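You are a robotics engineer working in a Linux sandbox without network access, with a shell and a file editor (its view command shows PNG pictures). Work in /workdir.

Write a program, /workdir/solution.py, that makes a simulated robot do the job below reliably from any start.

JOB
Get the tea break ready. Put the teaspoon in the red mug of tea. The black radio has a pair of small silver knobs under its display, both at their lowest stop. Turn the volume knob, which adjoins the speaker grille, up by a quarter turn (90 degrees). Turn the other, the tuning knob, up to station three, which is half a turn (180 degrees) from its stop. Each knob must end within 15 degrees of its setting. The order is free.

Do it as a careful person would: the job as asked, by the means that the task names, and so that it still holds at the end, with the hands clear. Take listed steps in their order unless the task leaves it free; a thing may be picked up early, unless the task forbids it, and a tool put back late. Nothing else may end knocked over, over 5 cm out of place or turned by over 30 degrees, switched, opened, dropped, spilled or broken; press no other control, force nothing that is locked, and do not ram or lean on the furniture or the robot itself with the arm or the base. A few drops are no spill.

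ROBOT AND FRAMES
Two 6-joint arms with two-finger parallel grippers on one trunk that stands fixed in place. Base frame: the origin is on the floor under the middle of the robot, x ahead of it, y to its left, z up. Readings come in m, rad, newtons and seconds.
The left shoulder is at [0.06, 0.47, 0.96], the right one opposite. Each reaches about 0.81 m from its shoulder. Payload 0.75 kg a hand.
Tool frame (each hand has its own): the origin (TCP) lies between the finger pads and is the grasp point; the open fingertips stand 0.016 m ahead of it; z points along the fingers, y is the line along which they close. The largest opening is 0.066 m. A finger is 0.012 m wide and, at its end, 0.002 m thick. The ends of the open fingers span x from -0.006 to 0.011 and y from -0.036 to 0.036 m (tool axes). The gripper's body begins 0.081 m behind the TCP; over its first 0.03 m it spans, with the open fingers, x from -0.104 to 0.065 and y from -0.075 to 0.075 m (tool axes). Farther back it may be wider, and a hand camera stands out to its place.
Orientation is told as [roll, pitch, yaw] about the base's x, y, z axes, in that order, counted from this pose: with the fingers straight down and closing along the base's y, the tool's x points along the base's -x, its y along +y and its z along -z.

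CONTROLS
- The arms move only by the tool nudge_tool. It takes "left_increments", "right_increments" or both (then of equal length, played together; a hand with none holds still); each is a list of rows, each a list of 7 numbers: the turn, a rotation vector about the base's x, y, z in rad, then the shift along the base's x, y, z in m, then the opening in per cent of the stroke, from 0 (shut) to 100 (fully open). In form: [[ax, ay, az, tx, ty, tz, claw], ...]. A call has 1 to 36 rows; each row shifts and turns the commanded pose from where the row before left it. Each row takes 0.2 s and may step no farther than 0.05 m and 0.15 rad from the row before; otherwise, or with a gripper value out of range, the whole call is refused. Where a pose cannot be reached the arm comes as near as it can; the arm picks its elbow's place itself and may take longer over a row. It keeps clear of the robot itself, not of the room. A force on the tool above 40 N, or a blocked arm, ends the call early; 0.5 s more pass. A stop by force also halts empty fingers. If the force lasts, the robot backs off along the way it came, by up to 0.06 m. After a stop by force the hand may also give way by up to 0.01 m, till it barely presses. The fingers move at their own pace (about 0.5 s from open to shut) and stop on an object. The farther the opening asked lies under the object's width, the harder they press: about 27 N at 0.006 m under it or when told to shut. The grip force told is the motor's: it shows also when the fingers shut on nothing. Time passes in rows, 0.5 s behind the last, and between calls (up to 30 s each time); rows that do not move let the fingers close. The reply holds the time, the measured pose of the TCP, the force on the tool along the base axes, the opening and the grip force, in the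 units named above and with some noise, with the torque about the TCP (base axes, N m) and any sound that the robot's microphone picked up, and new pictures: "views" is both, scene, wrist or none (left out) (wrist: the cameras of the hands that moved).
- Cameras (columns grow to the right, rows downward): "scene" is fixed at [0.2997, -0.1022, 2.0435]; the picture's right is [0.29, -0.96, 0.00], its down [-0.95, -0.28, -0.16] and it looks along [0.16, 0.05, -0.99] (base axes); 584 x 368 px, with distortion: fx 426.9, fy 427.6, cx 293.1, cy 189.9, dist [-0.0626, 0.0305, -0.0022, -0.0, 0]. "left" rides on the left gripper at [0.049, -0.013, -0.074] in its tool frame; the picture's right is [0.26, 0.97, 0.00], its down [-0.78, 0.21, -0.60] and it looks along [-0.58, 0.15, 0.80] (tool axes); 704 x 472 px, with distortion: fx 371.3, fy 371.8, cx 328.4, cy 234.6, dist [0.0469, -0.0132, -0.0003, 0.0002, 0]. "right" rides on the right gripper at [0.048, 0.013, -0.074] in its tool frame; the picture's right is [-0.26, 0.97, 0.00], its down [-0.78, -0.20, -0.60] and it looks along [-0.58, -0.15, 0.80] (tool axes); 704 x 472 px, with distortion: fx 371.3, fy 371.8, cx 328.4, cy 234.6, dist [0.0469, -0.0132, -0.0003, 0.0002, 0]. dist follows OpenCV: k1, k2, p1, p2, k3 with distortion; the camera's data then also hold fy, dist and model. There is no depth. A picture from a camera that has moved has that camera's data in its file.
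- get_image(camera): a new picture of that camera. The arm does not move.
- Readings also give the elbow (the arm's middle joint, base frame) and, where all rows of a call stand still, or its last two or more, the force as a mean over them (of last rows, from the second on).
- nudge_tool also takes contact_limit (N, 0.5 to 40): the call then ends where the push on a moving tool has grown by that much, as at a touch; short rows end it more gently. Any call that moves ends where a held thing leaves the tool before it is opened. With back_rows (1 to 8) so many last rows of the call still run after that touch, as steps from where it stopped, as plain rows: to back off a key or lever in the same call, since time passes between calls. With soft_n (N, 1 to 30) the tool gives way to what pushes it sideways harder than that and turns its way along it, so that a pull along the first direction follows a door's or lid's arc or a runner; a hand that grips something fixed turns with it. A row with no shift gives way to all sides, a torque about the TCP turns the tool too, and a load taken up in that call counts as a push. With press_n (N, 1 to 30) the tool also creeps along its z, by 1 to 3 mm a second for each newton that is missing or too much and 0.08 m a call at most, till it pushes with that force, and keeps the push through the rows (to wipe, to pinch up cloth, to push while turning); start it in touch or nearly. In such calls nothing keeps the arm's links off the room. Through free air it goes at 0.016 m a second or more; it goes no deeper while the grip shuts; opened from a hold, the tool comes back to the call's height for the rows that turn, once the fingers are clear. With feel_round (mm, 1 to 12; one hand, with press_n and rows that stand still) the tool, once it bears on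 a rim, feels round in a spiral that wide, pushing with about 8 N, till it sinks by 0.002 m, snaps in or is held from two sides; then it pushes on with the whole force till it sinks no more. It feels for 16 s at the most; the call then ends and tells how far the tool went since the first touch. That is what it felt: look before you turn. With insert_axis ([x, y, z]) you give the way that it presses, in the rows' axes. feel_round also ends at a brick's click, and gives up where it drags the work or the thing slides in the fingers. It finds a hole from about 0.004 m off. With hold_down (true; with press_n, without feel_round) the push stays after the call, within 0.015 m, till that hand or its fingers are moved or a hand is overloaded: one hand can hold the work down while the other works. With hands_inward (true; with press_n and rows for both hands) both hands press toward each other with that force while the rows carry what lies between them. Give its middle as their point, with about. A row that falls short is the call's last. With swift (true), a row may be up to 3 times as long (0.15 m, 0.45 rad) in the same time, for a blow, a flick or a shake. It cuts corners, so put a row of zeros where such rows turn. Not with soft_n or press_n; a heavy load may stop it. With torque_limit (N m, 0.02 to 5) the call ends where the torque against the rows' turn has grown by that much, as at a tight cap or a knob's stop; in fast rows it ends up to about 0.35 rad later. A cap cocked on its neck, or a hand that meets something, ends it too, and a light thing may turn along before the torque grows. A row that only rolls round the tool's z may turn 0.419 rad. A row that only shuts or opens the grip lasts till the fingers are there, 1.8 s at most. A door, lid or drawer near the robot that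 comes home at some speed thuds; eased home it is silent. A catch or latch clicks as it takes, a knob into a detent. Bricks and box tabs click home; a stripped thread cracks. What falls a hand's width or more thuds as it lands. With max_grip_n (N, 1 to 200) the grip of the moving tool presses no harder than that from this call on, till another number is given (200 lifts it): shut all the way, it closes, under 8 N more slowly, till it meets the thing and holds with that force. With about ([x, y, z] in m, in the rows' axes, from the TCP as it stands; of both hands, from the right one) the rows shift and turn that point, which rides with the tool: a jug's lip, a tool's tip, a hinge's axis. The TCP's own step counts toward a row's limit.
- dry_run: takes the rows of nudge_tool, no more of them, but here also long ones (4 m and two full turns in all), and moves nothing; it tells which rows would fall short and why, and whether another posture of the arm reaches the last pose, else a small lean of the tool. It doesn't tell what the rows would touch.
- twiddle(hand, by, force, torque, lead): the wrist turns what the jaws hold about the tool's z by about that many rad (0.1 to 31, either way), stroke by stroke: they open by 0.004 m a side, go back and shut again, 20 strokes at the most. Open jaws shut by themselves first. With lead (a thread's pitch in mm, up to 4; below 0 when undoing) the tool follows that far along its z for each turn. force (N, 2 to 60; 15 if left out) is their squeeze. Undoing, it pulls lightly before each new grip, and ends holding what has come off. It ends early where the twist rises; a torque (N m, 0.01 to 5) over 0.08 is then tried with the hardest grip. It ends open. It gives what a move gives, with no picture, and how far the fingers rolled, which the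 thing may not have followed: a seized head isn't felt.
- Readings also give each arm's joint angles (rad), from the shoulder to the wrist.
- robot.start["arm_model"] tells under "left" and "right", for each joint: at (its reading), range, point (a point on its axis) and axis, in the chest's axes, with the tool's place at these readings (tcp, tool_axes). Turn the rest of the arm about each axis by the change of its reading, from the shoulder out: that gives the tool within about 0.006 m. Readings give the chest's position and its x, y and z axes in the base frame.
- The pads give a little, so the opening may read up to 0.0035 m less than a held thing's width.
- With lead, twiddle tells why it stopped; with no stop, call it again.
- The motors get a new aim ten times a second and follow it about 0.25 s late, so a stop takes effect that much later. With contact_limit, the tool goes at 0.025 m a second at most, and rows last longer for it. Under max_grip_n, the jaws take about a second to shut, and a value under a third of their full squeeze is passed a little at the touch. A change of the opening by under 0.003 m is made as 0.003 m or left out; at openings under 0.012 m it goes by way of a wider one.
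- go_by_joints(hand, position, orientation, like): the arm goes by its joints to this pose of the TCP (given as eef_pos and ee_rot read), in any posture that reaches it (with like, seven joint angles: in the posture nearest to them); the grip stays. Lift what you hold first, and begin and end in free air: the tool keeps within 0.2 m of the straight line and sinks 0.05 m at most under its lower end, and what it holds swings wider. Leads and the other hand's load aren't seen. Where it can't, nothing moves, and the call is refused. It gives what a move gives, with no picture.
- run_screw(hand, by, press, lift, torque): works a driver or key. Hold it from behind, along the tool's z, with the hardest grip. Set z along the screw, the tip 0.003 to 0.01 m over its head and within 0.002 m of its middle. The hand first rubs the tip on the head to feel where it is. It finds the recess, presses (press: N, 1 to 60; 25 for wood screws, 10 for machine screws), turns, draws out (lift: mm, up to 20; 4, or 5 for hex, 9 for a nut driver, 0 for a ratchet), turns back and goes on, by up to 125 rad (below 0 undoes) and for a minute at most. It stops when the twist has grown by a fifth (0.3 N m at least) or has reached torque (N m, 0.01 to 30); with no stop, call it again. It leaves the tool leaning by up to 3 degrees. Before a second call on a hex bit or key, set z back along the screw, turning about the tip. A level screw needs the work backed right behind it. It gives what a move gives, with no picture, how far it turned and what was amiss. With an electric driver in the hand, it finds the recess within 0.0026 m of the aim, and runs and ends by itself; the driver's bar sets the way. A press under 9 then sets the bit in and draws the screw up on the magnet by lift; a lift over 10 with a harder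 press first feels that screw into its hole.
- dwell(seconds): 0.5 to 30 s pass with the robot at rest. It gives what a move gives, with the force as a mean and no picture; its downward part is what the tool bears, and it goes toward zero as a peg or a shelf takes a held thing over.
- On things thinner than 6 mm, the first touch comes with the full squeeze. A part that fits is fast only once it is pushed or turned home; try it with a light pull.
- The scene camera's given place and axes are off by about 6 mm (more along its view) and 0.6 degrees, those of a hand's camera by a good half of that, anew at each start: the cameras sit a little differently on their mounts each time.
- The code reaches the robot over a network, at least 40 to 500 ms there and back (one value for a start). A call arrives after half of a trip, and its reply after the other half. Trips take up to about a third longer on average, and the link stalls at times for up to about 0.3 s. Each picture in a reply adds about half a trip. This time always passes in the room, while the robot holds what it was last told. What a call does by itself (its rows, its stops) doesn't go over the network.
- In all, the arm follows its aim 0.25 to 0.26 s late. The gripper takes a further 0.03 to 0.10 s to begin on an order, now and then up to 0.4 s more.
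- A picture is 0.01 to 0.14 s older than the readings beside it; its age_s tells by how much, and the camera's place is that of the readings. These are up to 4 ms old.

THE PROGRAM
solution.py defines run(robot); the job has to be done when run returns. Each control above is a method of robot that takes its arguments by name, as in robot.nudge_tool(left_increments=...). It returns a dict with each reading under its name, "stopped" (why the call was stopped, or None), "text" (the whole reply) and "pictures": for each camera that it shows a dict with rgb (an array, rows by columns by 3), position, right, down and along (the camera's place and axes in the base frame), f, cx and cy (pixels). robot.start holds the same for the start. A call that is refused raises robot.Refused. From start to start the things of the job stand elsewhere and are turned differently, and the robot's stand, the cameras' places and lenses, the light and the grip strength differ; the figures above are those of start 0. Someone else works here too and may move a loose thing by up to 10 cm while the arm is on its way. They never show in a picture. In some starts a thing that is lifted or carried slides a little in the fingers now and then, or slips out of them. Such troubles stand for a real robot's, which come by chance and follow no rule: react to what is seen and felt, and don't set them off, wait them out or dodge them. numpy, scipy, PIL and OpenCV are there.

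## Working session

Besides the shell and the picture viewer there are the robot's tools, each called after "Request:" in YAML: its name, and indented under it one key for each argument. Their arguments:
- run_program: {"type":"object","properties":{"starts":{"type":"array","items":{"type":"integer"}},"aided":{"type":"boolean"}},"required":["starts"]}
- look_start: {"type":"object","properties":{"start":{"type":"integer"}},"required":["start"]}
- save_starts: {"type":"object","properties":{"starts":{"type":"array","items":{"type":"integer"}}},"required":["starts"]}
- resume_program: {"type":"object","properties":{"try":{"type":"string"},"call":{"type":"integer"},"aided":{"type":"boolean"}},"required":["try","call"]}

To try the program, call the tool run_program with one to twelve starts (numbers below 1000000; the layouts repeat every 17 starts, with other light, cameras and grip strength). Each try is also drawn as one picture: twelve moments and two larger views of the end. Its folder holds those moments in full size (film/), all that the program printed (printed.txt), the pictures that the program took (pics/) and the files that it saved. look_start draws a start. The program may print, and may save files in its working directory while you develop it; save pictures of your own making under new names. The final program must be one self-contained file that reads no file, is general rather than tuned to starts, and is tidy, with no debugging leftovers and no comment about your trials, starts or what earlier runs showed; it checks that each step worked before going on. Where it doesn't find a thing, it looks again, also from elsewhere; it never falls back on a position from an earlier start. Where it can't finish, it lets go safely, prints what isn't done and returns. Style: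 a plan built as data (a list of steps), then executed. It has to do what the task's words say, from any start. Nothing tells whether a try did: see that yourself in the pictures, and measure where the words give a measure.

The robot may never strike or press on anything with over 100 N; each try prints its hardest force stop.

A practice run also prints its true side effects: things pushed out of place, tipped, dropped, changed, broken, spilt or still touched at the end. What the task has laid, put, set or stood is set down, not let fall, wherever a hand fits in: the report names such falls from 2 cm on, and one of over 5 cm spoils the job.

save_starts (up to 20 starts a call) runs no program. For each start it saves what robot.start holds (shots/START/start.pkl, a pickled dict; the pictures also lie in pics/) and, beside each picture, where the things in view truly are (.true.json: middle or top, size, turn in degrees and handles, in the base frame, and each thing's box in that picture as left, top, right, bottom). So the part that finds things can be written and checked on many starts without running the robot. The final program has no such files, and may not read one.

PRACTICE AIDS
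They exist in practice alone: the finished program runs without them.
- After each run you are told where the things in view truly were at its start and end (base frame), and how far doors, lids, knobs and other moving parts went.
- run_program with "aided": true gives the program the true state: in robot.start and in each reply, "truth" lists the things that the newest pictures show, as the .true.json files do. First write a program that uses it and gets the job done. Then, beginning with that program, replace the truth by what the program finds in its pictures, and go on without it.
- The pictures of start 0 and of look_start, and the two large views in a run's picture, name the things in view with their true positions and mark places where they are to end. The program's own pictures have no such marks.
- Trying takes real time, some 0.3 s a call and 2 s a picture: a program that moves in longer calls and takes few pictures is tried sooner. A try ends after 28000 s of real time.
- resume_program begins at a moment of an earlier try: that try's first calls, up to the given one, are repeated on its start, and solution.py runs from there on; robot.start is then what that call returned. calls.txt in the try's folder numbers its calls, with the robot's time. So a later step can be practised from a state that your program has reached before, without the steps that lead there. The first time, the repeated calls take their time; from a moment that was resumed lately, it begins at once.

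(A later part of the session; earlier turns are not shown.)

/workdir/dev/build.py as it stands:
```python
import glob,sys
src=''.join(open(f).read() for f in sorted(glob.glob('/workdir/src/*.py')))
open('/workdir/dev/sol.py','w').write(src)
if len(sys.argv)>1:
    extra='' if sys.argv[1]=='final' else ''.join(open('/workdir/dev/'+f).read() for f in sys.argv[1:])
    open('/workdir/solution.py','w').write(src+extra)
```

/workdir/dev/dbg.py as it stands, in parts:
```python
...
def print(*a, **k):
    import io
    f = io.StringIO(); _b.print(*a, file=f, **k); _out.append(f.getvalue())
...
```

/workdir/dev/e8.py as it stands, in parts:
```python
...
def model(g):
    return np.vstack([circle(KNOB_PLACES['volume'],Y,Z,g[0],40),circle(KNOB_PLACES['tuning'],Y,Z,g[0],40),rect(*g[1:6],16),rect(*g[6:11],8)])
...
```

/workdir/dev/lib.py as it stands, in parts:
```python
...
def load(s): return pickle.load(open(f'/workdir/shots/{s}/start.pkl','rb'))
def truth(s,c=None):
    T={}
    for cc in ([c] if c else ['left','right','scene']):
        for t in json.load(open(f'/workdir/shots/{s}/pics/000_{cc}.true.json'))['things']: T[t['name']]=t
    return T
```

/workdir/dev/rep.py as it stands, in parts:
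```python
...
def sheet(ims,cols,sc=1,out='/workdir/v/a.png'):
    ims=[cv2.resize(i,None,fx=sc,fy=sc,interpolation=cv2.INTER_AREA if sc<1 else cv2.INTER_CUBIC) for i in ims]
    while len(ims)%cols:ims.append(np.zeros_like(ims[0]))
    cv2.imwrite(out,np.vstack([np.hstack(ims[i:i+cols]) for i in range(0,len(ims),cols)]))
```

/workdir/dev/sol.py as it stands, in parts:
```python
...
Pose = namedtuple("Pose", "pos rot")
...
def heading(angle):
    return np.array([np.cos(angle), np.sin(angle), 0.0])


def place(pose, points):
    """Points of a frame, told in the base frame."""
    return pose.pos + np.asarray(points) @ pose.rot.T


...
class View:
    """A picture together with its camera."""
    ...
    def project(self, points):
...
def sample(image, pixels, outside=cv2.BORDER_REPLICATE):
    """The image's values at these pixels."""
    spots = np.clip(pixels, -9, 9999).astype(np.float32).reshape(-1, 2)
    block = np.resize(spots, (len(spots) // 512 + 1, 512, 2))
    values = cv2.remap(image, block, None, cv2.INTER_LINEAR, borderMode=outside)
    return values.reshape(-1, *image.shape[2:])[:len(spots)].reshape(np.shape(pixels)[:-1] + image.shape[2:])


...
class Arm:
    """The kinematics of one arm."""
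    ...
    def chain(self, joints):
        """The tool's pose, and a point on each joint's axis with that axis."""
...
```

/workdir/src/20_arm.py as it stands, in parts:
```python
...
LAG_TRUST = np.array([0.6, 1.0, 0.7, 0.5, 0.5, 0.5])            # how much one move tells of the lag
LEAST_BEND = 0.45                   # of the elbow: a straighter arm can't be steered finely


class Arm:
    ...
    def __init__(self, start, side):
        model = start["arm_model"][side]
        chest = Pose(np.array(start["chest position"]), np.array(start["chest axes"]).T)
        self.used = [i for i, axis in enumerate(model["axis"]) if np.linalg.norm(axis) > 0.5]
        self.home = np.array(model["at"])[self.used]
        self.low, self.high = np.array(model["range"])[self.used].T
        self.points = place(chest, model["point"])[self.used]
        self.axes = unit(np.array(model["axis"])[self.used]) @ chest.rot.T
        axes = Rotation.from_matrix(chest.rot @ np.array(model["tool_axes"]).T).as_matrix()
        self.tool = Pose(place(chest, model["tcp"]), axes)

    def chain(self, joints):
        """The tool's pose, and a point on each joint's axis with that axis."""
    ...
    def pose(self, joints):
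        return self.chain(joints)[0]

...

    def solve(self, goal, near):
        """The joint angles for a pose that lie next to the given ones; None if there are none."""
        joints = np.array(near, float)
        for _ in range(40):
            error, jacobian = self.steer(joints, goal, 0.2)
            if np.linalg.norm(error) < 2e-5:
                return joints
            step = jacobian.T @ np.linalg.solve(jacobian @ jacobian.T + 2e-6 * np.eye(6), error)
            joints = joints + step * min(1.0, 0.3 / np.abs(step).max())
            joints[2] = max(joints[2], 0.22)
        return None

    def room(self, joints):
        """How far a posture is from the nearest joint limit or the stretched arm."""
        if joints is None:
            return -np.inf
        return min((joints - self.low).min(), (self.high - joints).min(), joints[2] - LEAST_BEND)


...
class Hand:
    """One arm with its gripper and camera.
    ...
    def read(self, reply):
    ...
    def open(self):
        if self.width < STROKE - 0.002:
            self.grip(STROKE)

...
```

Request:
run_program:
  starts: [1,2,3]
  aided: true

```text
start 1: the program ran to its end; ended at 137 s after 92 calls; force stops 0; side effects: none; picture: runs/016_start1/film.png
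truly, at the start (base frame, m): teaspoon middle [0.478, 0.215, 0.917], turned 164.0 degrees; red mug middle [0.465, 0.101, 0.958], turned -153.0 degrees; site radio volume knob middle [0.721, -0.152, 0.966], turned to 0.0 degrees (shut 0.0, open 270.0); site radio tuning knob middle [0.721, -0.199, 0.966], turned to 0.0 degrees (shut 0.0, open 270.0); yellow mug middle [0.406, 0.353, 0.958], turned -70.0 degrees; bread slice middle [0.36, -0.34, 0.917]; blue mug middle [0.388, 0.636, 0.958], turned -130.0 degrees; toaster browning dial middle [0.532, -0.48, 0.948], turned to 100.0 degrees (shut 0.0, open 250.0); toaster cancel button middle [0.535, -0.42, 0.948], slid to -0.0 (shut 0.0, open 0.002); milk mug middle [0.54, 0.631, 0.965], turned -90.0 degrees; toaster lever middle [0.641, -0.45, 1.036], slid to -0.0 (shut 0.0, open 0.076); kettle switch middle [0.583, 0.563, 0.948], turned to 0.0 degrees (shut 0.0, open 14.0); blue dish cloth middle [0.56, 0.32, 0.913], its own corners [[0.5, 0.381, 0.911], [0.499, 0.376, 0.913], [0.502, 0.376, 0.914], [0.506, 0.38, 0.916]], 26% lying open; toaster middle [0.672, -0.45, 1.005], turned -90.0 degrees; kettle lid middle [0.681, 0.615, 1.125], turned to -0.0 degrees (shut 0.0, open 82.0); kettle middle [0.68, 0.587, 1.024], turned -90.0 degrees
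truly, at the end (base frame, m): teaspoon middle [0.478, 0.215, 0.917], turned 164.0 degrees; red mug middle [0.465, 0.101, 0.958], turned -153.0 degrees; site radio volume knob middle [0.72, -0.154, 0.966], turned to 90.1 degrees (shut 0.0, open 270.0); site radio tuning knob middle [0.72, -0.201, 0.966], turned to 180.6 degrees (shut 0.0, open 270.0); lid middle [0.46, -0.1, 0.998], turned -90.0 degrees; biscuit tin middle [0.46, -0.1, 0.952], turned -90.0 degrees; site radio middle [0.771, -0.102, 1.006], turned -90.0 degrees; yellow mug middle [0.406, 0.353, 0.958], turned -70.0 degrees; toaster cancel button middle [0.535, -0.42, 0.948], slid to -0.0 (shut 0.0, open 0.002); toaster lever middle [0.641, -0.45, 1.036], slid to -0.0 (shut 0.0, open 0.076); toaster middle [0.672, -0.45, 1.005], turned -90.0 degrees; site radio cord middle [0.823, -0.299, 0.95]; blue mug middle [0.388, 0.636, 0.958], turned -130.0 degrees; bread slice middle [0.36, -0.34, 0.917]; site radio plug middle [0.868, -0.32, 1.06], turned -90.0 degrees; toaster browning dial middle [0.532, -0.48, 0.948], turned to 100.0 degrees (shut 0.0, open 250.0)
truly, parts that move: site radio volume knob turns from 0 (shut) to 270 (open) degrees: 0 at the start, 0 to 98.8 on the way, 90.1 at the end; site radio tuning knob turns from 0 (shut) to 270 (open) degrees: 0 at the start, 0 to 180.9 on the way, 180.6 at the end; toaster browning dial turns from 0 (shut) to 250 (open) degrees: 100 at the start, 100 to 100 on the way, 100 at the end; toaster cancel button slides from 0 (shut) to 2 (open) mm: -0 at the start, -0 to -0 on the way, -0 at the end; toaster lever slides from 0 (shut) to 76 (open) mm: -0 at the start, -0 to -0 on the way, -0 at the end; kettle switch turns from 0 (shut) to 14 (open) degrees: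 0 at the start, 0 to 0 on the way, 0 at the end; kettle lid turns from 0 (shut) to 82 (open) degrees: -0 at the start, -0 to -0 on the way, -0 at the end
calls 93

start 2: the program ran to its end; ended at 135 s after 84 calls; force stops 0; side effects: none; picture: runs/016_start2/film.png
truly, at the start (base frame, m): teaspoon middle [0.542, 0.12, 0.917], turned 38.0 degrees; red mug middle [0.376, 0.07, 0.958], turned -35.0 degrees; site radio volume knob middle [0.771, -0.202, 0.966], turned to 0.0 degrees (shut 0.0, open 270.0); site radio tuning knob middle [0.771, -0.249, 0.966], turned to 0.0 degrees (shut 0.0, open 270.0); lid middle [0.51, -0.15, 0.998], turned -90.0 degrees; blue mug middle [0.438, 0.586, 0.958], turned -130.0 degrees; yellow mug middle [0.456, 0.302, 0.958], turned -70.0 degrees; biscuit tin middle [0.51, -0.15, 0.952], turned -90.0 degrees; bread slice middle [0.41, -0.39, 0.917]; milk mug middle [0.59, 0.581, 0.965], turned -90.0 degrees; kettle switch middle [0.634, 0.512, 0.948], turned to 0.0 degrees (shut 0.0, open 14.0)
truly, at the end (base frame, m): teaspoon middle [0.542, 0.12, 0.917], turned 38.0 degrees; red mug middle [0.376, 0.07, 0.958], turned -35.0 degrees; site radio volume knob middle [0.77, -0.202, 0.966], turned to 89.9 degrees (shut 0.0, open 270.0); site radio tuning knob middle [0.77, -0.249, 0.966], turned to 179.5 degrees (shut 0.0, open 270.0); lid middle [0.51, -0.15, 0.998], turned -90.0 degrees; biscuit tin middle [0.51, -0.15, 0.952], turned -90.0 degrees; site radio middle [0.821, -0.15, 1.006], turned -90.0 degrees; toaster lever middle [0.691, -0.5, 1.036], slid to -0.0 (shut 0.0, open 0.076); toaster middle [0.722, -0.5, 1.005], turned -90.0 degrees; site radio cord middle [0.872, -0.349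, 0.95]; site radio plug middle [0.918, -0.37, 1.06], turned -90.0 degrees; toaster browning dial middle [0.581, -0.53, 0.948], turned to 100.0 degrees (shut 0.0, open 250.0); bread slice middle [0.41, -0.39, 0.917]; blue mug middle [0.438, 0.586, 0.958], turned -130.0 degrees; yellow mug middle [0.456, 0.302, 0.958], turned -70.0 degrees; fan heater plug middle [0.918, 0.005, 1.06], turned -90.0 degrees
truly, parts that move: site radio volume knob turns from 0 (shut) to 270 (open) degrees: 0 at the start, 0 to 89.9 on the way, 89.9 at the end; site radio tuning knob turns from 0 (shut) to 270 (open) degrees: 0 at the start, 0 to 185.7 on the way, 179.5 at the end; kettle switch turns from 0 (shut) to 14 (open) degrees: 0 at the start, 0 to 0 on the way, 0 at the end; toaster lever slides from 0 (shut) to 76 (open) mm: -0 at the start, -0 to -0 on the way, -0 at the end; toaster browning dial turns from 0 (shut) to 250 (open) degrees: 100 at the start, 100 to 100 on the way, 100 at the end; fan heater heat dial turns from 0 (shut) to 120 (open) degrees: 0 at the start, 0 to 0 on the way, 0 at the end
calls 85

start 3: the program ran to its end; ended at 149 s after 82 calls; force stops 0; side effects: none; picture: runs/016_start3/film.png
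truly, at the start (base frame, m): teaspoon middle [0.392, 0.224, 0.917], turned 0.0 degrees; red mug middle [0.403, 0.119, 0.958], turned -38.0 degrees; site radio volume knob middle [0.721, -0.152, 0.966], turned to 0.0 degrees (shut 0.0, open 270.0); site radio tuning knob middle [0.721, -0.199, 0.966], turned to 0.0 degrees (shut 0.0, open 270.0); lid middle [0.46, -0.1, 0.998], turned -90.0 degrees; yellow mug middle [0.406, 0.352, 0.958], turned -70.0 degrees; blue mug middle [0.388, 0.636, 0.958], turned -130.0 degrees; biscuit tin middle [0.46, -0.1, 0.952], turned -90.0 degrees; bread slice middle [0.36, -0.34, 0.917]; milk mug middle [0.54, 0.631, 0.965], turned -90.0 degrees; kettle switch middle [0.584, 0.562, 0.948], turned to 0.0 degrees (shut 0.0, open 14.0); blue dish cloth middle [0.56, 0.32, 0.913], its own corners [[0.5, 0.381, 0.911], [0.499, 0.376, 0.913], [0.502, 0.375, 0.914], [0.506, 0.38, 0.916]], 26% lying open; kettle middle [0.68, 0.586, 1.024], turned -90.0 degrees
truly, at the end (base frame, m): teaspoon middle [0.392, 0.224, 0.917], turned 0.0 degrees; red mug middle [0.403, 0.119, 0.958], turned -38.0 degrees; site radio volume knob middle [0.719, -0.153, 0.966], turned to 90.1 degrees (shut 0.0, open 270.0); site radio tuning knob middle [0.719, -0.2, 0.966], turned to 179.6 degrees (shut 0.0, open 270.0); lid middle [0.46, -0.1, 0.998], turned -90.0 degrees; biscuit tin middle [0.46, -0.1, 0.952], turned -90.0 degrees; site radio middle [0.771, -0.101, 1.006], turned -90.0 degrees; toaster lever middle [0.641, -0.45, 1.036], slid to -0.0 (shut 0.0, open 0.076); toaster middle [0.672, -0.45, 1.005], turned -90.0 degrees; site radio cord middle [0.822, -0.299, 0.95]; yellow mug middle [0.406, 0.352, 0.958], turned -70.0 degrees; bread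 slice middle [0.36, -0.34, 0.917]; toaster browning dial middle [0.531, -0.48, 0.948], turned to 100.0 degrees (shut 0.0, open 250.0); blue mug middle [0.388, 0.636, 0.958], turned -130.0 degrees; milk mug middle [0.54, 0.631, 0.965], turned -90.0 degrees; kettle switch middle [0.584, 0.562, 0.948], turned to 0.0 degrees (shut 0.0, open 14.0)
truly, parts that move: site radio volume knob turns from 0 (shut) to 270 (open) degrees: 0 at the start, 0 to 93.1 on the way, 90.1 at the end; site radio tuning knob turns from 0 (shut) to 270 (open) degrees: 0 at the start, 0 to 184.8 on the way, 179.6 at the end; kettle switch turns from 0 (shut) to 14 (open) degrees: 0 at the start, 0 to 0 on the way, 0 at the end; toaster lever slides from 0 (shut) to 76 (open) mm: -0 at the start, -0 to -0 on the way, -0 at the end; toaster browning dial turns from 0 (shut) to 250 (open) degrees: 100 at the start, 100 to 100 on the way, 100 at the end; fan heater heat dial turns from 0 (shut) to 120 (open) degrees: 0 at the start, 0 to 0 on the way, 0 at the end
calls 83
```

```bash
cd /workdir; cat runs/016_start1/dbg.txt; grep -h grip runs/016_start[23]/dbg.txt | cut -c1-110
```

```text
read {'volume': 1, 'tuning': 2} [0.0, 0.0] 5
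found [ 0.714 -0.169  0.971] 5
   track v [-3.6  4.1 -0.5] in hand [11.  20.8 36.7] angle 2 (0.0, [0.721, -0.152, 0.966])
   track v [0.1 1.4 0.2] in hand [ 0.5  2.4 27.6] angle 2 (0.0, [0.721, -0.152, 0.966])
   track v [-0.2 -0.9  0.3] in hand [ 0.8 -3.2 11.3] angle 2 (0.0, [0.721, -0.152, 0.966])
   grip 27.6 by 30 off [-1.2  0.9 -0.4] 16 rolled 27.6 [-0.6  0.8 -0.5]
   track v [-0.1 -0.4 -0.1] in hand [2.2 0.2 8.6] angle 32 (30.7, [0.721, -0.152, 0.966])
   grip 27.8 by 29 off [-0.1  0.5 -0.2] 22 rolled 27.6 [-0.   0.9 -0.5]
   track v [-0.5 -0.2 -0.3] in hand [ 3.3 -0.7  8.2] angle 54 (55.5, [0.72, -0.153, 0.966])
   grip 28.4 by 36 off [0.9 0.3 0.7] 28   [call 28] ['heard: click']
rolled 27.6 [ 0.4  1.7 -0. ]
   track v [-0.2  0.1  0.2] in hand [ 4.3 -0.2  7.8] angle 98 (98.8, [0.72, -0.153, 0.966])
   grip 27.2 by -8 off [-1.   0.9  0.1] 34   [call 34] ['heard: click']
rolled 27.2 [-1.   0.6  0.3]
   track v [-0.  -0.2 -0.3] in hand [1.6 0.1 7.5] angle 90 (90.5, [0.72, -0.153, 0.966])
read {'volume': 89, 'tuning': 1} [90.5, 0.0] 42
42
   track v [-3.6  4.  -1.4] in hand [ 8.7 21.4 34.7] angle 91 (90.5, [0.72, -0.153, 0.966])
   track t [-1.5  2.  -1.5] in hand [-0.3  0.4 25.6] angle 1 (0.0, [0.72, -0.2, 0.966])
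   track t [-0.1 -0.5 -0.1] in hand [ 4.4 -0.1 14.4] angle 1 (0.0, [0.72, -0.2, 0.966])
   grip 27.4 by 36 off [-0.7  0.7 -0.3] 53 rolled 27.8 [-1.5  0.5 -0.2]
   track t [ 0.2 -0.9  0.1] in hand [ 6.9 -1.7  9.3] angle 35 (34.6, [0.72, -0.2, 0.966])
   grip 27.6 by 36 off [1.9 0.1 0.1] 63 rolled 27.6 [ 2.3  2.2 -0.9]
   track t [-0.5  0.  -0.3] in hand [-0.5  0.9  7.9] angle 76 (76.2, [0.72, -0.2, 0.966])
   grip 27.6 by 35 off [1.  0.4 0.2] 71   [call 71] ['heard: click']
rolled 27.8 [ 1.   2.3 -0.4]
   track t [ 0.1 -0.3  0.3] in hand [ 1.7 -1.7  8.4] angle 112 (112.1, [0.72, -0.2, 0.966])
   grip 27.2 by 34 off [-2.   1.4 -0.9] 78 rolled 27.8 [-1.9  0.8 -0.9]
   track t [ 0.3 -0.6 -0.2] in hand [ 5.2 -1.7  9.3] angle 146 (145.8, [0.72, -0.201, 0.966])
   grip 27.6 by 34 off [-0.9  1.5 -0.4] 85   [call 85] ['heard: click']
rolled 28.0 [-0.7  1.5 -0.5]
   track t [-0.4  0.4  0.1] in hand [ 3.1 -0.4  8.2] angle 179 (180.6, [0.72, -0.201, 0.966])
read {'volume': 89, 'tuning': 180} [90.1, 180.6] 93
93
   grip 28.0 by 30 off [ 1.2 -2.3  1. ] 18 rolled 26.6 [ 1.6 -1.1  1. ]
   grip 27.6 by 34 off [-1.4  1.1 -0.5] 25 rolled 26.6 [-2.6 -0.2 -0.4]
   grip 27.6 by 25 off [ 0.1 -0.7  0.3] 31   [call 31] ['heard: click']
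   grip 28.0 by 36 off [-0.4 -0.2 -0. ] 51 rolled 26.9 [-2.3  0.3 -0.5]
   grip 28.0 by 37 off [-1.  -0.3  0.1] 58 rolled 27.3 [-0.7  0.2 -0.2]
   grip 28.3 by 35 off [-1.2  0.2 -0.2] 64   [call 64] ['heard: click']
   grip 27.6 by 34 off [-1.4  0.8 -1.1] 70 rolled 26.9 [-1.3  0.3 -0.6]
   grip 28.0 by 35 off [-2.1  0.8 -0.8] 77   [call 77] ['heard: click']
   grip 27.4 by 30 off [ 0.2 -0.1 -0.6] 15 rolled 27.2 [ 0.3  0.6 -0.8]
   grip 27.7 by 29 off [-1.  0.  0.] 21 rolled 27.2 [-0.2  0.4 -1. ]
   grip 27.7 by 34 off [-1.   0.1 -0.9] 27   [call 27] ['heard: click']
   grip 26.6 by -5 off [ 0.3  0.2 -0.6] 33 rolled 26.6 [ 0.3  0.1 -0.8]
   grip 27.7 by 36 off [ 0.4 -0.5 -0.5] 51 rolled 27.2 [ 0.9  0.2 -0.7]
   grip 27.9 by 36 off [ 0.4 -0.4 -0.5] 57 rolled 27.4 [-0.4  0.3 -0.9]
   grip 27.9 by 35 off [-0.1 -0.6 -0.5] 63   [call 63] ['heard: click']
   grip 27.6 by 36 off [-0.1 -0.4 -0.3] 69 rolled 27.4 [-0.1 -0.2 -0.5]
   grip 27.7 by 31 off [-1.5  0.1 -0.8] 75   [call 75] ['heard: click']
```

```bash
cd /workdir
cd dev; python3 - <<'E'
from lib import *
np.set_printoptions(precision=3,suppress=True,linewidth=200)
for s in range(17):
    T={}
    for k in (s,s+17,s+34,s+51):
        if k<57:T.update(truth(k))
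    sp=T['teaspoon'];m=T['red mug'];ym=T['yellow mug'];tin=T.get('biscuit tin')
    st=load(s)
    print(s,'spoon',sp['centre'][:2],sp.get('yaw',sp.get('turn')),'mug',m['centre'][:2],m.get('yaw',m.get('turn')),'yel',ym['centre'][:2],'tin',tin and tin['centre'][:2],'L',np.array(st['left_eef_pos']),'R',np.array(st['right_eef_pos']))
T=truth(0)
print(T['teaspoon']);print(T['red mug']);print(T['yellow mug']);print(T['biscuit tin'])
print(list(T))
E
```

```text
0 spoon [0.545, 0.14] 120.0 mug [0.368, 0.077] 111.0 yel [0.456, 0.303] tin [0.51, -0.15] L [0.301 0.47  1.188] R [ 0.263 -0.123  1.192]
1 spoon [0.478, 0.215] 164.0 mug [0.465, 0.101] -153.0 yel [0.406, 0.353] tin [0.46, -0.1] L [0.3   0.47  1.158] R [ 0.3   -0.471  1.158]
2 spoon [0.542, 0.12] 38.0 mug [0.376, 0.07] -35.0 yel [0.456, 0.302] tin [0.51, -0.15] L [0.301 0.471 1.187] R [ 0.305 -0.181  1.192]
3 spoon [0.392, 0.224] 0.0 mug [0.403, 0.12] -38.0 yel [0.406, 0.353] tin [0.46, -0.1] L [0.301 0.47  1.189] R [ 0.264 -0.12   1.192]
4 spoon [0.441, 0.108] 173.0 mug [0.516, -0.004] 131.0 yel [0.456, 0.252] tin [0.51, -0.2] L [0.301 0.47  1.19 ] R [ 0.289 -0.206  1.193]
5 spoon [0.336, 0.096] 143.0 mug [0.52, 0.107] 32.0 yel [0.406, 0.353] tin [0.46, -0.1] L [0.267 0.114 1.191] R [ 0.262 -0.125  1.192]
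6 spoon [0.417, 0.113] -24.0 mug [0.506, -0.028] -13.0 yel [0.406, 0.252] tin [0.46, -0.2] L [0.301 0.47  1.189] R [ 0.277 -0.221  1.192]
7 spoon [0.287, 0.196] -98.0 mug [0.348, -0.009] 70.0 yel [0.406, 0.253] tin [0.46, -0.2] L [0.301 0.469 1.19 ] R [ 0.253 -0.143  1.192]
8 spoon [0.506, 0.133] -3.0 mug [0.331, -0.009] 79.0 yel [0.406, 0.252] tin [0.46, -0.2] L [0.301 0.471 1.188] R [ 0.297 -0.194  1.192]
9 spoon [0.527, 0.178] 168.0 mug [0.424, 0.076] -90.0 yel [0.456, 0.303] tin [0.51, -0.15] L [0.301 0.47  1.187] R [ 0.265 -0.117  1.191]
10 spoon [0.487, 0.152] -170.0 mug [0.453, 0.043] 66.0 yel [0.406, 0.303] tin [0.46, -0.15] L [0.301 0.47  1.19 ] R [ 0.259 -0.132  1.192]
11 spoon [0.338, 0.07] 9.0 mug [0.366, -0.052] -27.0 yel [0.406, 0.202] tin [0.46, -0.25] L [0.301 0.47  1.19 ] R [ 0.28  -0.217  1.192]
12 spoon [0.364, 0.096] 94.0 mug [0.397, -0.055] -14.0 yel [0.456, 0.203] tin [0.51, -0.25] L [0.301 0.47  1.19 ] R [ 0.294 -0.198  1.193]
13 spoon [0.383, 0.089] 6.0 mug [0.372, -0.05] 152.0 yel [0.406, 0.203] tin [0.46, -0.25] L [0.301 0.47  1.19 ] R [ 0.302 -0.29   1.193]
14 spoon [0.535, 0.131] 93.0 mug [0.379, 0.052] 154.0 yel [0.456, 0.302] tin [0.51, -0.15] L [0.301 0.47  1.192] R [ 0.3   -0.189  1.192]
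15 spoon [0.43, 0.18] 0.0 mug [0.469, 0.075] 61.0 yel [0.456, 0.303] tin [0.51, -0.15] L [0.301 0.47  1.188] R [ 0.253 -0.142  1.192]
16 spoon [0.296, 0.007] -103.0 mug [0.462, -0.046] 7.0 yel [0.406, 0.202] tin [0.46, -0.25] L [0.301 0.47  1.19 ] R [ 0.282 -0.214  1.193]
{'name': 'teaspoon', 'centre': [0.545, 0.14, 0.917], 'size': [0.14, 0.029, 0.014], 'yaw': 120.0, 'tilt': 0, 'foot_top_z': [0.91, 0.924], 'handles': [[0.555, 0.123, 0.917]], 'box': [206, 135, 257, 151]}
{'name': 'red mug', 'centre': [0.368, 0.077, 0.958], 'size': [0.119, 0.08, 0.095], 'yaw': 111.0, 'tilt': 0, 'foot_top_z': [0.91, 1.005], 'handles': [[0.35, 0.126, 0.964]], 'box': [207, 190, 256, 225]}
{'name': 'yellow mug', 'centre': [0.456, 0.303, 0.958], 'size': [0.119, 0.08, 0.095], 'yaw': -70.0, 'tilt': 0, 'foot_top_z': [0.91, 1.005], 'handles': [[0.474, 0.253, 0.964]], 'box': [130, 131, 182, 170]}
{'name': 'biscuit tin', 'centre': [0.51, -0.15, 0.952], 'size': [0.196, 0.196, 0.085], 'yaw': -90.0, 'tilt': 0, 'foot_top_z': [0.91, 0.995], 'box': [296, 192, 344, 222]}
['teaspoon', 'red mug', 'site radio volume knob', 'site radio tuning knob', 'blue mug', 'lid', 'yellow mug', 'biscuit tin', 'milk mug', 'bread slice', 'kettle switch', 'kettle lid']
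```

View /workdir/start0/pics/000_scene.png

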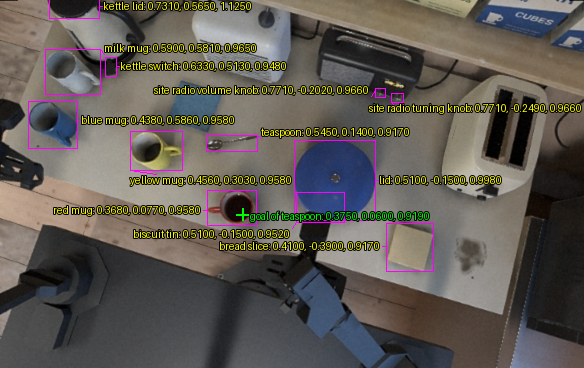

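```bash
cd /workdir; ls runs/005_start0 runs/005_start0/pics | head -60; cat dev/mont.py; cat dev/sv.py; cat dev/x3.py 2>/dev/null | head -50
```

```text
runs/005_start0:
calls.txt
film
film.png
log.pkl
pics
printed.txt
solution.py

runs/005_start0/pics:
000_left.json
000_left.png
000_right.json
000_right.png
000_scene.json
000_scene.png
001_left.json
001_left.png
001_scene.json
001_scene.png
002_left.json
002_left.png
003_left.json
003_left.png
004_left.json
004_left.png
007_left.json
007_left.png
010_left.json
010_left.png
import sys,cv2,numpy as np
out=sys.argv[1];cols=int(sys.argv[2]);sc=float(sys.argv[3]);fs=sys.argv[4:]
ims=[]
for f in fs:
    im=cv2.imread(f)
    im=cv2.resize(im,None,fx=sc,fy=sc,interpolation=cv2.INTER_AREA if sc<1 else cv2.INTER_CUBIC)
    cv2.putText(im,'/'.join(f.replace('runs/','').replace('pics/','').split('/')[-2:]),(3,14),0,0.45,(0,255,255),1);ims.append(im)
h=max(i.shape[0] for i in ims);w=max(i.shape[1] for i in ims)
ims=[cv2.copyMakeBorder(i,0,h-i.shape[0],0,w-i.shape[1],0) for i in ims]
while len(ims)%cols: ims.append(np.zeros_like(ims[0]))
cv2.imwrite(out,np.vstack([np.hstack(ims[i:i+cols]) for i in range(0,len(ims),cols)]))
from rep import *
import sys,glob
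f=glob.glob(f'../runs/{sys.argv[1]}*/log.pkl')[0];side=sys.argv[2];a,b=int(sys.argv[3]),int(sys.argv[4]);cols=int(sys.argv[5]) if len(sys.argv)>5 else 3
V=[v for v in views(f,side) if a<=v.i<=b]
sheet([draw(v,cover=False) for v in V],cols,2/cols)
import io,contextlib
def run(robot):
    log('start',robot.start)
    H=Hand(robot,'right');L=Hand(robot,'left')
    T={t['name']:t for t in robot.start['truth']}
    kn=np.array(T['site radio volume knob']['centre'])
    rng=np.random.default_rng(0)
    try:
      with contextlib.redirect_stdout(io.StringIO()):
        H.go([0.5,kn[1]-0.05,1.17],knobR(50,10),tag='far')
        R=knobR(28,10)
        H.go(kn-0.09*R[:,2]+[0,0,0.05],R,tag='mid')
        L.go([0.46,0.22,1.14],graspR(-35,20),tag='a')
        L.go([0.53,0.17,1.07],graspR(-50,15),tag='b')
        for h in (H,L):
            q0=h.q.copy()
            for k in range(40):
                h.goq(q0+rng.uniform(-1,1,6)*np.array([0.035,0.055,0.055,0.05,0.05,0.05]),tag='rnd',n=int(rng.integers(1,4)),still=int(rng.integers(0,3)))
            h.goq(q0,tag='rnd')
            for k in range(3): h.goq(q0,tag='wait',still=10)
    finally: dump()
```

```bash
cd /workdir; python3 dev/mont.py v/a.png 2 1 runs/005_start0/pics/00[1234]_left.png runs/005_start0/pics/007_left.png runs/005_start0/pics/010_left.png
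```

```text
(no output)
```

View /workdir/v/a.png

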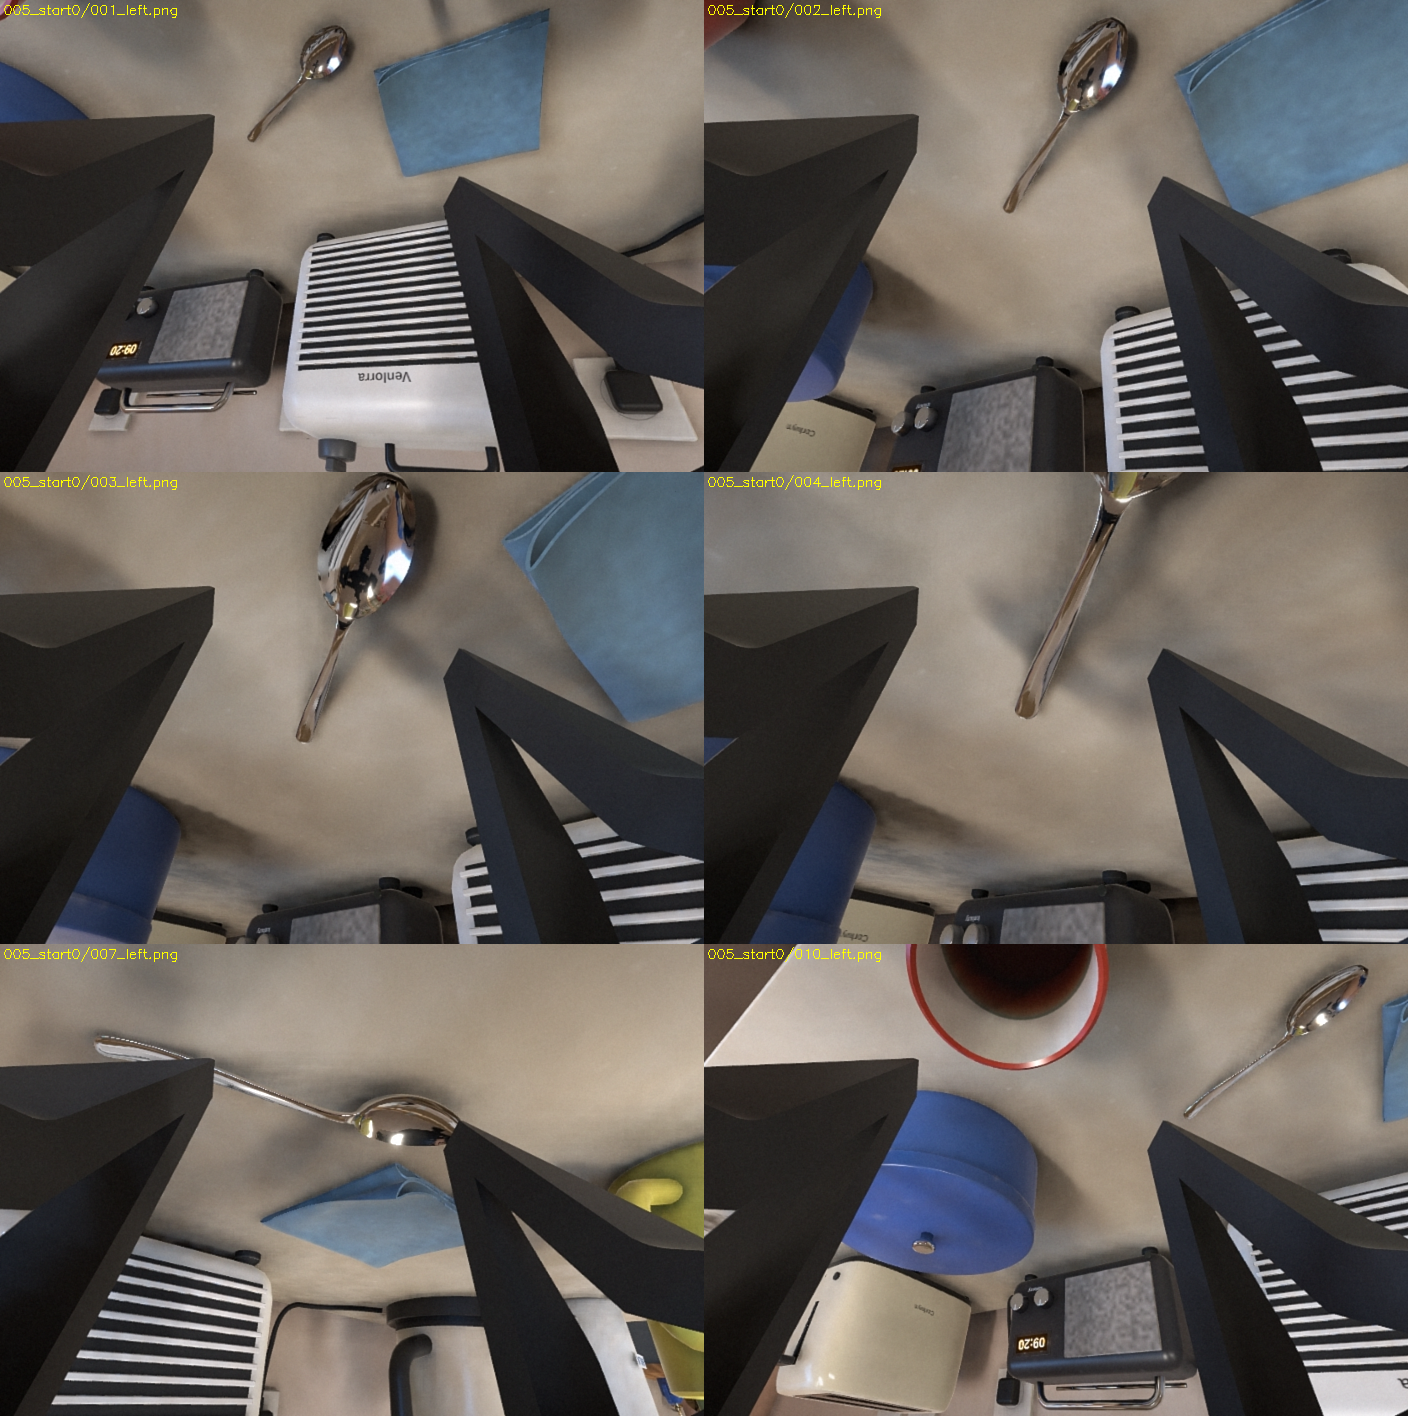

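```bash
cd /workdir/dev; python3 - <<'E'
from lib import *
import sol
np.set_printoptions(precision=4,suppress=True,linewidth=200)
for s,side in ((0,'left'),(0,'right'),(5,'left')):
    st=load(s);A=sol.Arm(st,side)
    p,P,ax=A.chain(np.zeros(6))
    print(side,'home',A.home);print(np.c_[P,ax,A.low,A.high]);print(p.pos,p.rot.ravel())
print(st['chest axes'],st['chest position'])
print(set(tuple(np.ravel(load(s)['chest axes']))+tuple(load(s)['chest position']) for s in range(57)))
E
```

```text
left home [ 0.0014 -0.2962  1.4409 -0.0023  2.0045  0.0021]
[[ 0.06    0.47    0.9121  0.      0.     -1.     -3.0543  3.0543]
 [ 0.06    0.47    0.9602  0.0001  1.      0.     -1.8151  1.2217]
 [ 0.1195  0.4699  1.2602  0.0001  1.     -0.      0.0349  3.1067]
 [ 0.1195  0.47    1.4602 -0.0001 -0.0001 -1.     -3.0543  3.0543]
 [ 0.1195  0.47    1.5602  0.      1.     -0.     -1.8326  2.1991]
 [ 0.1195  0.47    1.665  -0.     -0.     -1.     -3.0543  3.0543]]
[0.1195 0.47   1.76  ] [ 1.      0.0009 -0.0008 -0.0009  1.      0.      0.0008 -0.      1.    ]
right home [1.0416 0.3405 0.6335 0.001  2.179  1.0397]
[[ 0.06   -0.47    0.9122  0.      0.      1.     -3.0543  3.0543]
 [ 0.06   -0.47    0.9602 -0.      1.      0.     -1.8151  1.2217]
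 [ 0.1195 -0.47    1.2602 -0.      1.      0.      0.0349  3.1067]
 [ 0.1195 -0.4699  1.4603  0.0001  0.      1.     -3.0543  3.0543]
 [ 0.1195 -0.47    1.5603 -0.      1.      0.     -1.8326  2.1991]
 [ 0.1196 -0.47    1.6651  0.     -0.      1.     -3.0543  3.0543]]
[ 0.1195 -0.47    1.7601] [ 1.     -0.0008 -0.0008  0.0008  1.     -0.      0.0008  0.      1.    ]
left home [1.043  0.3677 0.592  0.0012 2.1684 1.0406]
[[ 0.06    0.4699  0.9119  0.      0.     -1.     -3.0543  3.0543]
 [ 0.06    0.4699  0.96    0.      1.      0.     -1.8151  1.2217]
 [ 0.1196  0.4699  1.26    0.      1.      0.      0.0349  3.1067]
 [ 0.1195  0.4699  1.46    0.0001  0.0001 -1.     -3.0543  3.0543]
 [ 0.1195  0.4699  1.5599  0.0001  1.     -0.     -1.8326  2.1991]
 [ 0.1194  0.4699  1.6647  0.0002 -0.0001 -1.     -3.0543  3.0543]]
[0.1193 0.4698 1.7597] [ 1.      0.0008 -0.001  -0.0008  1.      0.0001  0.001  -0.0001  1.    ]
[[1.0, 0.0, 0.0], [0.0, 1.0, 0.0], [0.0, 0.0, 1.0]] [0.0, -0.0001, 0.96]
{(np.float64(1.0), np.float64(-0.0002), np.float64(0.0), np.float64(0.0002), np.float64(1.0), np.float64(0.0), np.float64(0.0), np.float64(0.0), np.float64(1.0), -0.0001, 0.0002, 0.9599), (np.float64(1.0), np.float64(-0.0002), np.float64(0.0), np.float64(0.0002), np.float64(1.0), np.float64(0.0), np.float64(0.0), np.float64(0.0), np.float64(1.0), -0.0, -0.0001, 0.9599), (np.float64(1.0), np.float64(0.0), np.float64(0.0), np.float64(0.0), np.float64(1.0), np.float64(0.0), np.float64(0.0), np.float64(0.0), np.float64(1.0), 0.0, -0.0001, 0.9602), (np.float64(1.0), np.float64(0.0), np.float64(0.0), np.float64(0.0), np.float64(1.0), np.float64(0.0), np.float64(0.0), np.float64(0.0), np.float64(1.0), 0.0001, 0.0001, 0.9602), (np.float64(1.0), np.float64(-0.0002), np.float64(0.0), np.float64(0.0002),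 np.float64(1.0), np.float64(0.0), np.float64(0.0), np.float64(0.0), np.float64(1.0), -0.0001, 0.0, 0.9602), (np.float64(1.0), np.float64(0.0), np.float64(0.0), np.float64(0.0), np.float64(1.0), np.float64(0.0), np.float64(0.0), np.float64(0.0), np.float64(1.0), 0.0, 0.0, 0.96), (np.float64(1.0), np.float64(-0.0002), np.float64(0.0), np.float64(0.0002), np.float64(1.0), np.float64(0.0), np.float64(0.0), np.float64(0.0), np.float64(1.0), 0.0002, -0.0001, 0.9599), (np.float64(1.0), np.float64(-0.0002), np.float64(0.0), np.float64(0.0002), np.float64(1.0), np.float64(0.0), np.float64(0.0), np.float64(0.0), np.float64(1.0), 0.0001, -0.0001, 0.9599), (np.float64(1.0), np.float64(-0.0002), np.float64(0.0), np.float64(0.0002), np.float64(1.0), np.float64(0.0), np.float64(0.0), np.float64(0.0), np.float64(1.0), -0.0001, -0.0001, 0.9598), (np.float64(1.0), np.float64(0.0), np.float64(0.0), np.float64(0.0), np.float64(1.0), np.float64(0.0), np.float64(0.0), np.float64(0.0), np.float64(1.0), 0.0, -0.0001, 0.9601), (np.float64(1.0), np.float64(0.0), np.float64(0.0), np.float64(0.0), np.float64(1.0), np.float64(0.0), np.float64(0.0), np.float64(0.0), np.float64(1.0), -0.0001, -0.0001, 0.9599), (np.float64(1.0), np.float64(-0.0002), np.float64(0.0), np.float64(0.0002), np.float64(1.0), np.float64(0.0), np.float64(0.0), np.float64(0.0), np.float64(1.0), -0.0001, -0.0, 0.9601), (np.float64(1.0), np.float64(-0.0002), np.float64(0.0), np.float64(0.0002), np.float64(1.0), np.float64(0.0), np.float64(0.0), np.float64(0.0), np.float64(1.0), -0.0, 0.0001, 0.96), (np.float64(1.0), np.float64(-0.0002), np.float64(0.0), np.float64(0.0002), np.float64(1.0), np.float64(0.0), np.float64(0.0), np.float64(0.0), np.float64(1.0), -0.0, -0.0001, 0.9598), (np.float64(1.0), np.float64(0.0), np.float64(0.0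), np.float64(0.0), np.float64(1.0), np.float64(0.0), np.float64(0.0), np.float64(0.0), np.float64(1.0), -0.0001, 0.0, 0.9601), (np.float64(1.0), np.float64(0.0), np.float64(0.0), np.float64(0.0), np.float64(1.0), np.float64(0.0), np.float64(0.0), np.float64(0.0), np.float64(1.0), -0.0, 0.0, 0.9599), (np.float64(1.0), np.float64(-0.0002), np.float64(0.0), np.float64(0.0002), np.float64(1.0), np.float64(0.0), np.float64(0.0), np.float64(0.0), np.float64(1.0), 0.0001, -0.0001, 0.9598), (np.float64(1.0), np.float64(0.0), np.float64(0.0), np.float64(0.0), np.float64(1.0), np.float64(0.0), np.float64(0.0), np.float64(0.0), np.float64(1.0), 0.0, -0.0001, 0.96), (np.float64(1.0), np.float64(-0.0002), np.float64(0.0), np.float64(0.0002), np.float64(1.0), np.float64(0.0), np.float64(0.0), np.float64(0.0), np.float64(1.0), 0.0001, -0.0, 0.9601), (np.float64(1.0), np.float64(-0.0002), np.float64(0.0), np.float64(0.0002), np.float64(1.0), np.float64(0.0), np.float64(0.0), np.float64(0.0), np.float64(1.0), -0.0001, 0.0, 0.96), (np.float64(1.0), np.float64(-0.0002), np.float64(0.0), np.float64(0.0002), np.float64(1.0), np.float64(0.0), np.float64(0.0), np.float64(0.0), np.float64(1.0), 0.0, 0.0001, 0.9599), (np.float64(1.0), np.float64(0.0), np.float64(0.0), np.float64(0.0), np.float64(1.0), np.float64(0.0), np.float64(0.0), np.float64(0.0), np.float64(1.0), 0.0, 0.0001, 0.9602), (np.float64(1.0), np.float64(0.0), np.float64(0.0), np.float64(0.0), np.float64(1.0), np.float64(0.0), np.float64(0.0), np.float64(0.0), np.float64(1.0), -0.0, -0.0002, 0.9601), (np.float64(1.0), np.float64(0.0), np.float64(0.0), np.float64(0.0), np.float64(1.0), np.float64(0.0), np.float64(0.0), np.float64(0.0), np.float64(1.0), -0.0, 0.0002, 0.96), (np.float64(1.0), np.float64(-0.0002), np.float64(0.0), np.float64(0.0002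), np.float64(1.0), np.float64(0.0), np.float64(0.0), np.float64(0.0), np.float64(1.0), -0.0001, -0.0001, 0.9601), (np.float64(1.0), np.float64(-0.0002), np.float64(0.0), np.float64(0.0002), np.float64(1.0), np.float64(0.0), np.float64(0.0), np.float64(0.0), np.float64(1.0), -0.0, 0.0, 0.96), (np.float64(1.0), np.float64(0.0), np.float64(0.0), np.float64(0.0), np.float64(1.0), np.float64(0.0), np.float64(0.0), np.float64(0.0), np.float64(1.0), -0.0, 0.0, 0.9598), (np.float64(1.0), np.float64(0.0), np.float64(0.0), np.float64(0.0), np.float64(1.0), np.float64(0.0), np.float64(0.0), np.float64(0.0), np.float64(1.0), -0.0001, -0.0, 0.96), (np.float64(1.0), np.float64(-0.0002), np.float64(0.0), np.float64(0.0002), np.float64(1.0), np.float64(0.0), np.float64(0.0), np.float64(0.0), np.float64(1.0), -0.0, -0.0001, 0.9601), (np.float64(1.0), np.float64(-0.0002), np.float64(0.0), np.float64(0.0002), np.float64(1.0), np.float64(0.0), np.float64(0.0), np.float64(0.0), np.float64(1.0), 0.0001, -0.0, 0.96), (np.float64(1.0), np.float64(0.0), np.float64(0.0), np.float64(0.0), np.float64(1.0), np.float64(0.0), np.float64(0.0), np.float64(0.0), np.float64(1.0), -0.0002, -0.0001, 0.9599), (np.float64(1.0), np.float64(-0.0002), np.float64(0.0), np.float64(0.0002), np.float64(1.0), np.float64(0.0), np.float64(0.0), np.float64(0.0), np.float64(1.0), -0.0001, 0.0001, 0.9598), (np.float64(1.0), np.float64(0.0), np.float64(0.0), np.float64(0.0), np.float64(1.0), np.float64(0.0), np.float64(0.0), np.float64(0.0), np.float64(1.0), 0.0, -0.0002, 0.96), (np.float64(1.0), np.float64(0.0), np.float64(0.0), np.float64(0.0), np.float64(1.0), np.float64(0.0), np.float64(0.0), np.float64(0.0), np.float64(1.0), -0.0001, 0.0, 0.9599), (np.float64(1.0), np.float64(0.0), np.float64(0.0), np.float64(0.0), np.float64(1.0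), np.float64(0.0), np.float64(0.0), np.float64(0.0), np.float64(1.0), 0.0, -0.0, 0.9602), (np.float64(1.0), np.float64(0.0), np.float64(0.0), np.float64(0.0), np.float64(1.0), np.float64(0.0), np.float64(0.0), np.float64(0.0), np.float64(1.0), 0.0, 0.0001, 0.96), (np.float64(1.0), np.float64(-0.0002), np.float64(0.0), np.float64(0.0002), np.float64(1.0), np.float64(0.0), np.float64(0.0), np.float64(0.0), np.float64(1.0), 0.0001, -0.0, 0.9599), (np.float64(1.0), np.float64(0.0), np.float64(0.0), np.float64(0.0), np.float64(1.0), np.float64(0.0), np.float64(0.0), np.float64(0.0), np.float64(1.0), -0.0002, 0.0, 0.9601), (np.float64(1.0), np.float64(-0.0002), np.float64(0.0), np.float64(0.0002), np.float64(1.0), np.float64(0.0), np.float64(0.0), np.float64(0.0), np.float64(1.0), 0.0001, -0.0001, 0.96), (np.float64(1.0), np.float64(0.0), np.float64(0.0), np.float64(0.0), np.float64(1.0), np.float64(0.0), np.float64(0.0), np.float64(0.0), np.float64(1.0), 0.0001, -0.0001, 0.96), (np.float64(1.0), np.float64(-0.0002), np.float64(0.0), np.float64(0.0002), np.float64(1.0), np.float64(0.0), np.float64(0.0), np.float64(0.0), np.float64(1.0), 0.0002, -0.0, 0.9599), (np.float64(1.0), np.float64(0.0), np.float64(0.0), np.float64(0.0), np.float64(1.0), np.float64(0.0), np.float64(0.0), np.float64(0.0), np.float64(1.0), 0.0002, 0.0001, 0.96), (np.float64(1.0), np.float64(-0.0002), np.float64(0.0), np.float64(0.0002), np.float64(1.0), np.float64(0.0), np.float64(0.0), np.float64(0.0), np.float64(1.0), 0.0, 0.0001, 0.9601), (np.float64(1.0), np.float64(-0.0002), np.float64(0.0), np.float64(0.0002), np.float64(1.0), np.float64(0.0), np.float64(0.0), np.float64(0.0), np.float64(1.0), 0.0001, 0.0002, 0.96)}
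```

```bash
cd /workdir/dev; python3 - <<'E'
p='../src/20_arm.py';s=open(p).read()
s=s.replace('''        self.tool = Pose(place(chest, model["tcp"]), axes)
''','''        self.tool = Pose(place(chest, model["tcp"]), axes)
        self.upright = self.chain(np.zeros(6))
''')
s=s.replace('''    def solve(self, goal, near):
        """The joint angles for a pose that lie next to the given ones; None if there are none."""
        joints = np.array(near, float)
''','''    def postures(self, goals):
        """The joint angles for many poses at once, with the elbow up; out of reach, it is straight."""
        tool, (_, shoulder, elbow, _, wrist, _), axes = self.upright
        upper, fore = np.linalg.norm(elbow - shoulder), np.linalg.norm(wrist - elbow)
        crank = np.arcsin((elbow - shoulder)[0] / upper)
        x, y, z = (goals.pos - np.linalg.norm(tool.pos - wrist) * goals.rot[..., 2] - shoulder).T
        bend = np.arccos(np.clip((x * x + y * y + z * z - upper ** 2 - fore ** 2) / (2 * upper * fore), -1, 1))
        lean = np.arctan2(np.hypot(x, y), z) - np.arctan2(fore * np.sin(bend), upper + fore * np.cos(bend))
        forearm = Rotation.from_euler("ZY", np.stack([np.arctan2(y, x), lean + bend], axis=-1))
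        wrist_angles = (forearm.inv() * Rotation.from_matrix(goals.rot)).as_euler("ZYZ").T
        return np.stack([np.arctan2(y, x), lean - crank, bend + crank, *wrist_angles], axis=-1) * axes.sum(axis=1)

    def solve(self, goal, near=None):
        """The joint angles for a pose that lie next to the given ones; None if there are none."""
        joints = self.postures(goal) if near is None else np.array(near, float)
''')
s=s.replace('''        if joints is None:
            return -np.inf
        return min((joints - self.low).min(), (self.high - joints).min(), joints[2] - LEAST_BEND)
''','''        limits = np.minimum(joints - self.low, self.high - joints).min(axis=-1)
        return np.minimum(limits, np.minimum(joints[..., 2] - LEAST_BEND, joints[..., 4] - LEAST_WRIST_BEND))
''')
s=s.replace('''"""How far a posture is from the nearest joint limit or the stretched arm."""''','''"""How far postures are from the nearest joint limit, and from a straight elbow or wrist."""''')
s=s.replace('''can't be steered finely
''','''can't be steered finely
LEAST_WRIST_BEND = 0.2
''')
open(p,'w').write(s)
E
python3 build.py; python3 - <<'E'
import sys;sys.path.insert(0,'/workdir/dev')
from lib import *
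import sol,rep
np.set_printoptions(precision=4,suppress=True,linewidth=200)
st=load(0)
for side in ('left','right'):
    A=sol.Arm(st,side);rng=np.random.default_rng(0)
    Q=rng.uniform([-1,-.3,.5,-2,.3,-3],[1,1,2,2,2,3],(200,6));P=[A.pose(q) for q in Q]
    G=sol.Pose(np.array([p.pos for p in P]),np.array([p.rot for p in P]))
    print(np.abs(A.postures(G)-Q).max(0),np.abs(A.solve(P[0])-Q[0]).max())
ims=[]
for n in ('001','002','003','010'):
    j=json.load(open(f'/workdir/runs/005_start0/pics/{n}_left.json'));j=j.get('camera',j) if isinstance(j.get('camera'),dict) else j
    j['rgb']=cv2.imread(f'/workdir/runs/005_start0/pics/{n}_left.png')[...,::-1]
    v=sol.View(j);s=sol.heading(120*sol.DEG);t=np.cross(sol.Z,s)
    a,b=np.meshgrid(np.arange(-.1,.1,.0003),np.arange(.035,-.035,-.0003))
    W=np.array([.545,.14,.917])+a[...,None]*s+b[...,None]*t
    ims.append(sol.sample(v.rgb,v.project(W))[...,::-1].astype(np.uint8))
rep.sheet(ims,2)
E
```

```text
[0.0006 0.0013 0.0025 0.0037 0.0016 0.0047] 2.9440441386974214e-06
[0.0013 0.0011 0.0021 0.0041 0.0015 0.0048] 1.6133795834871734e-06
```

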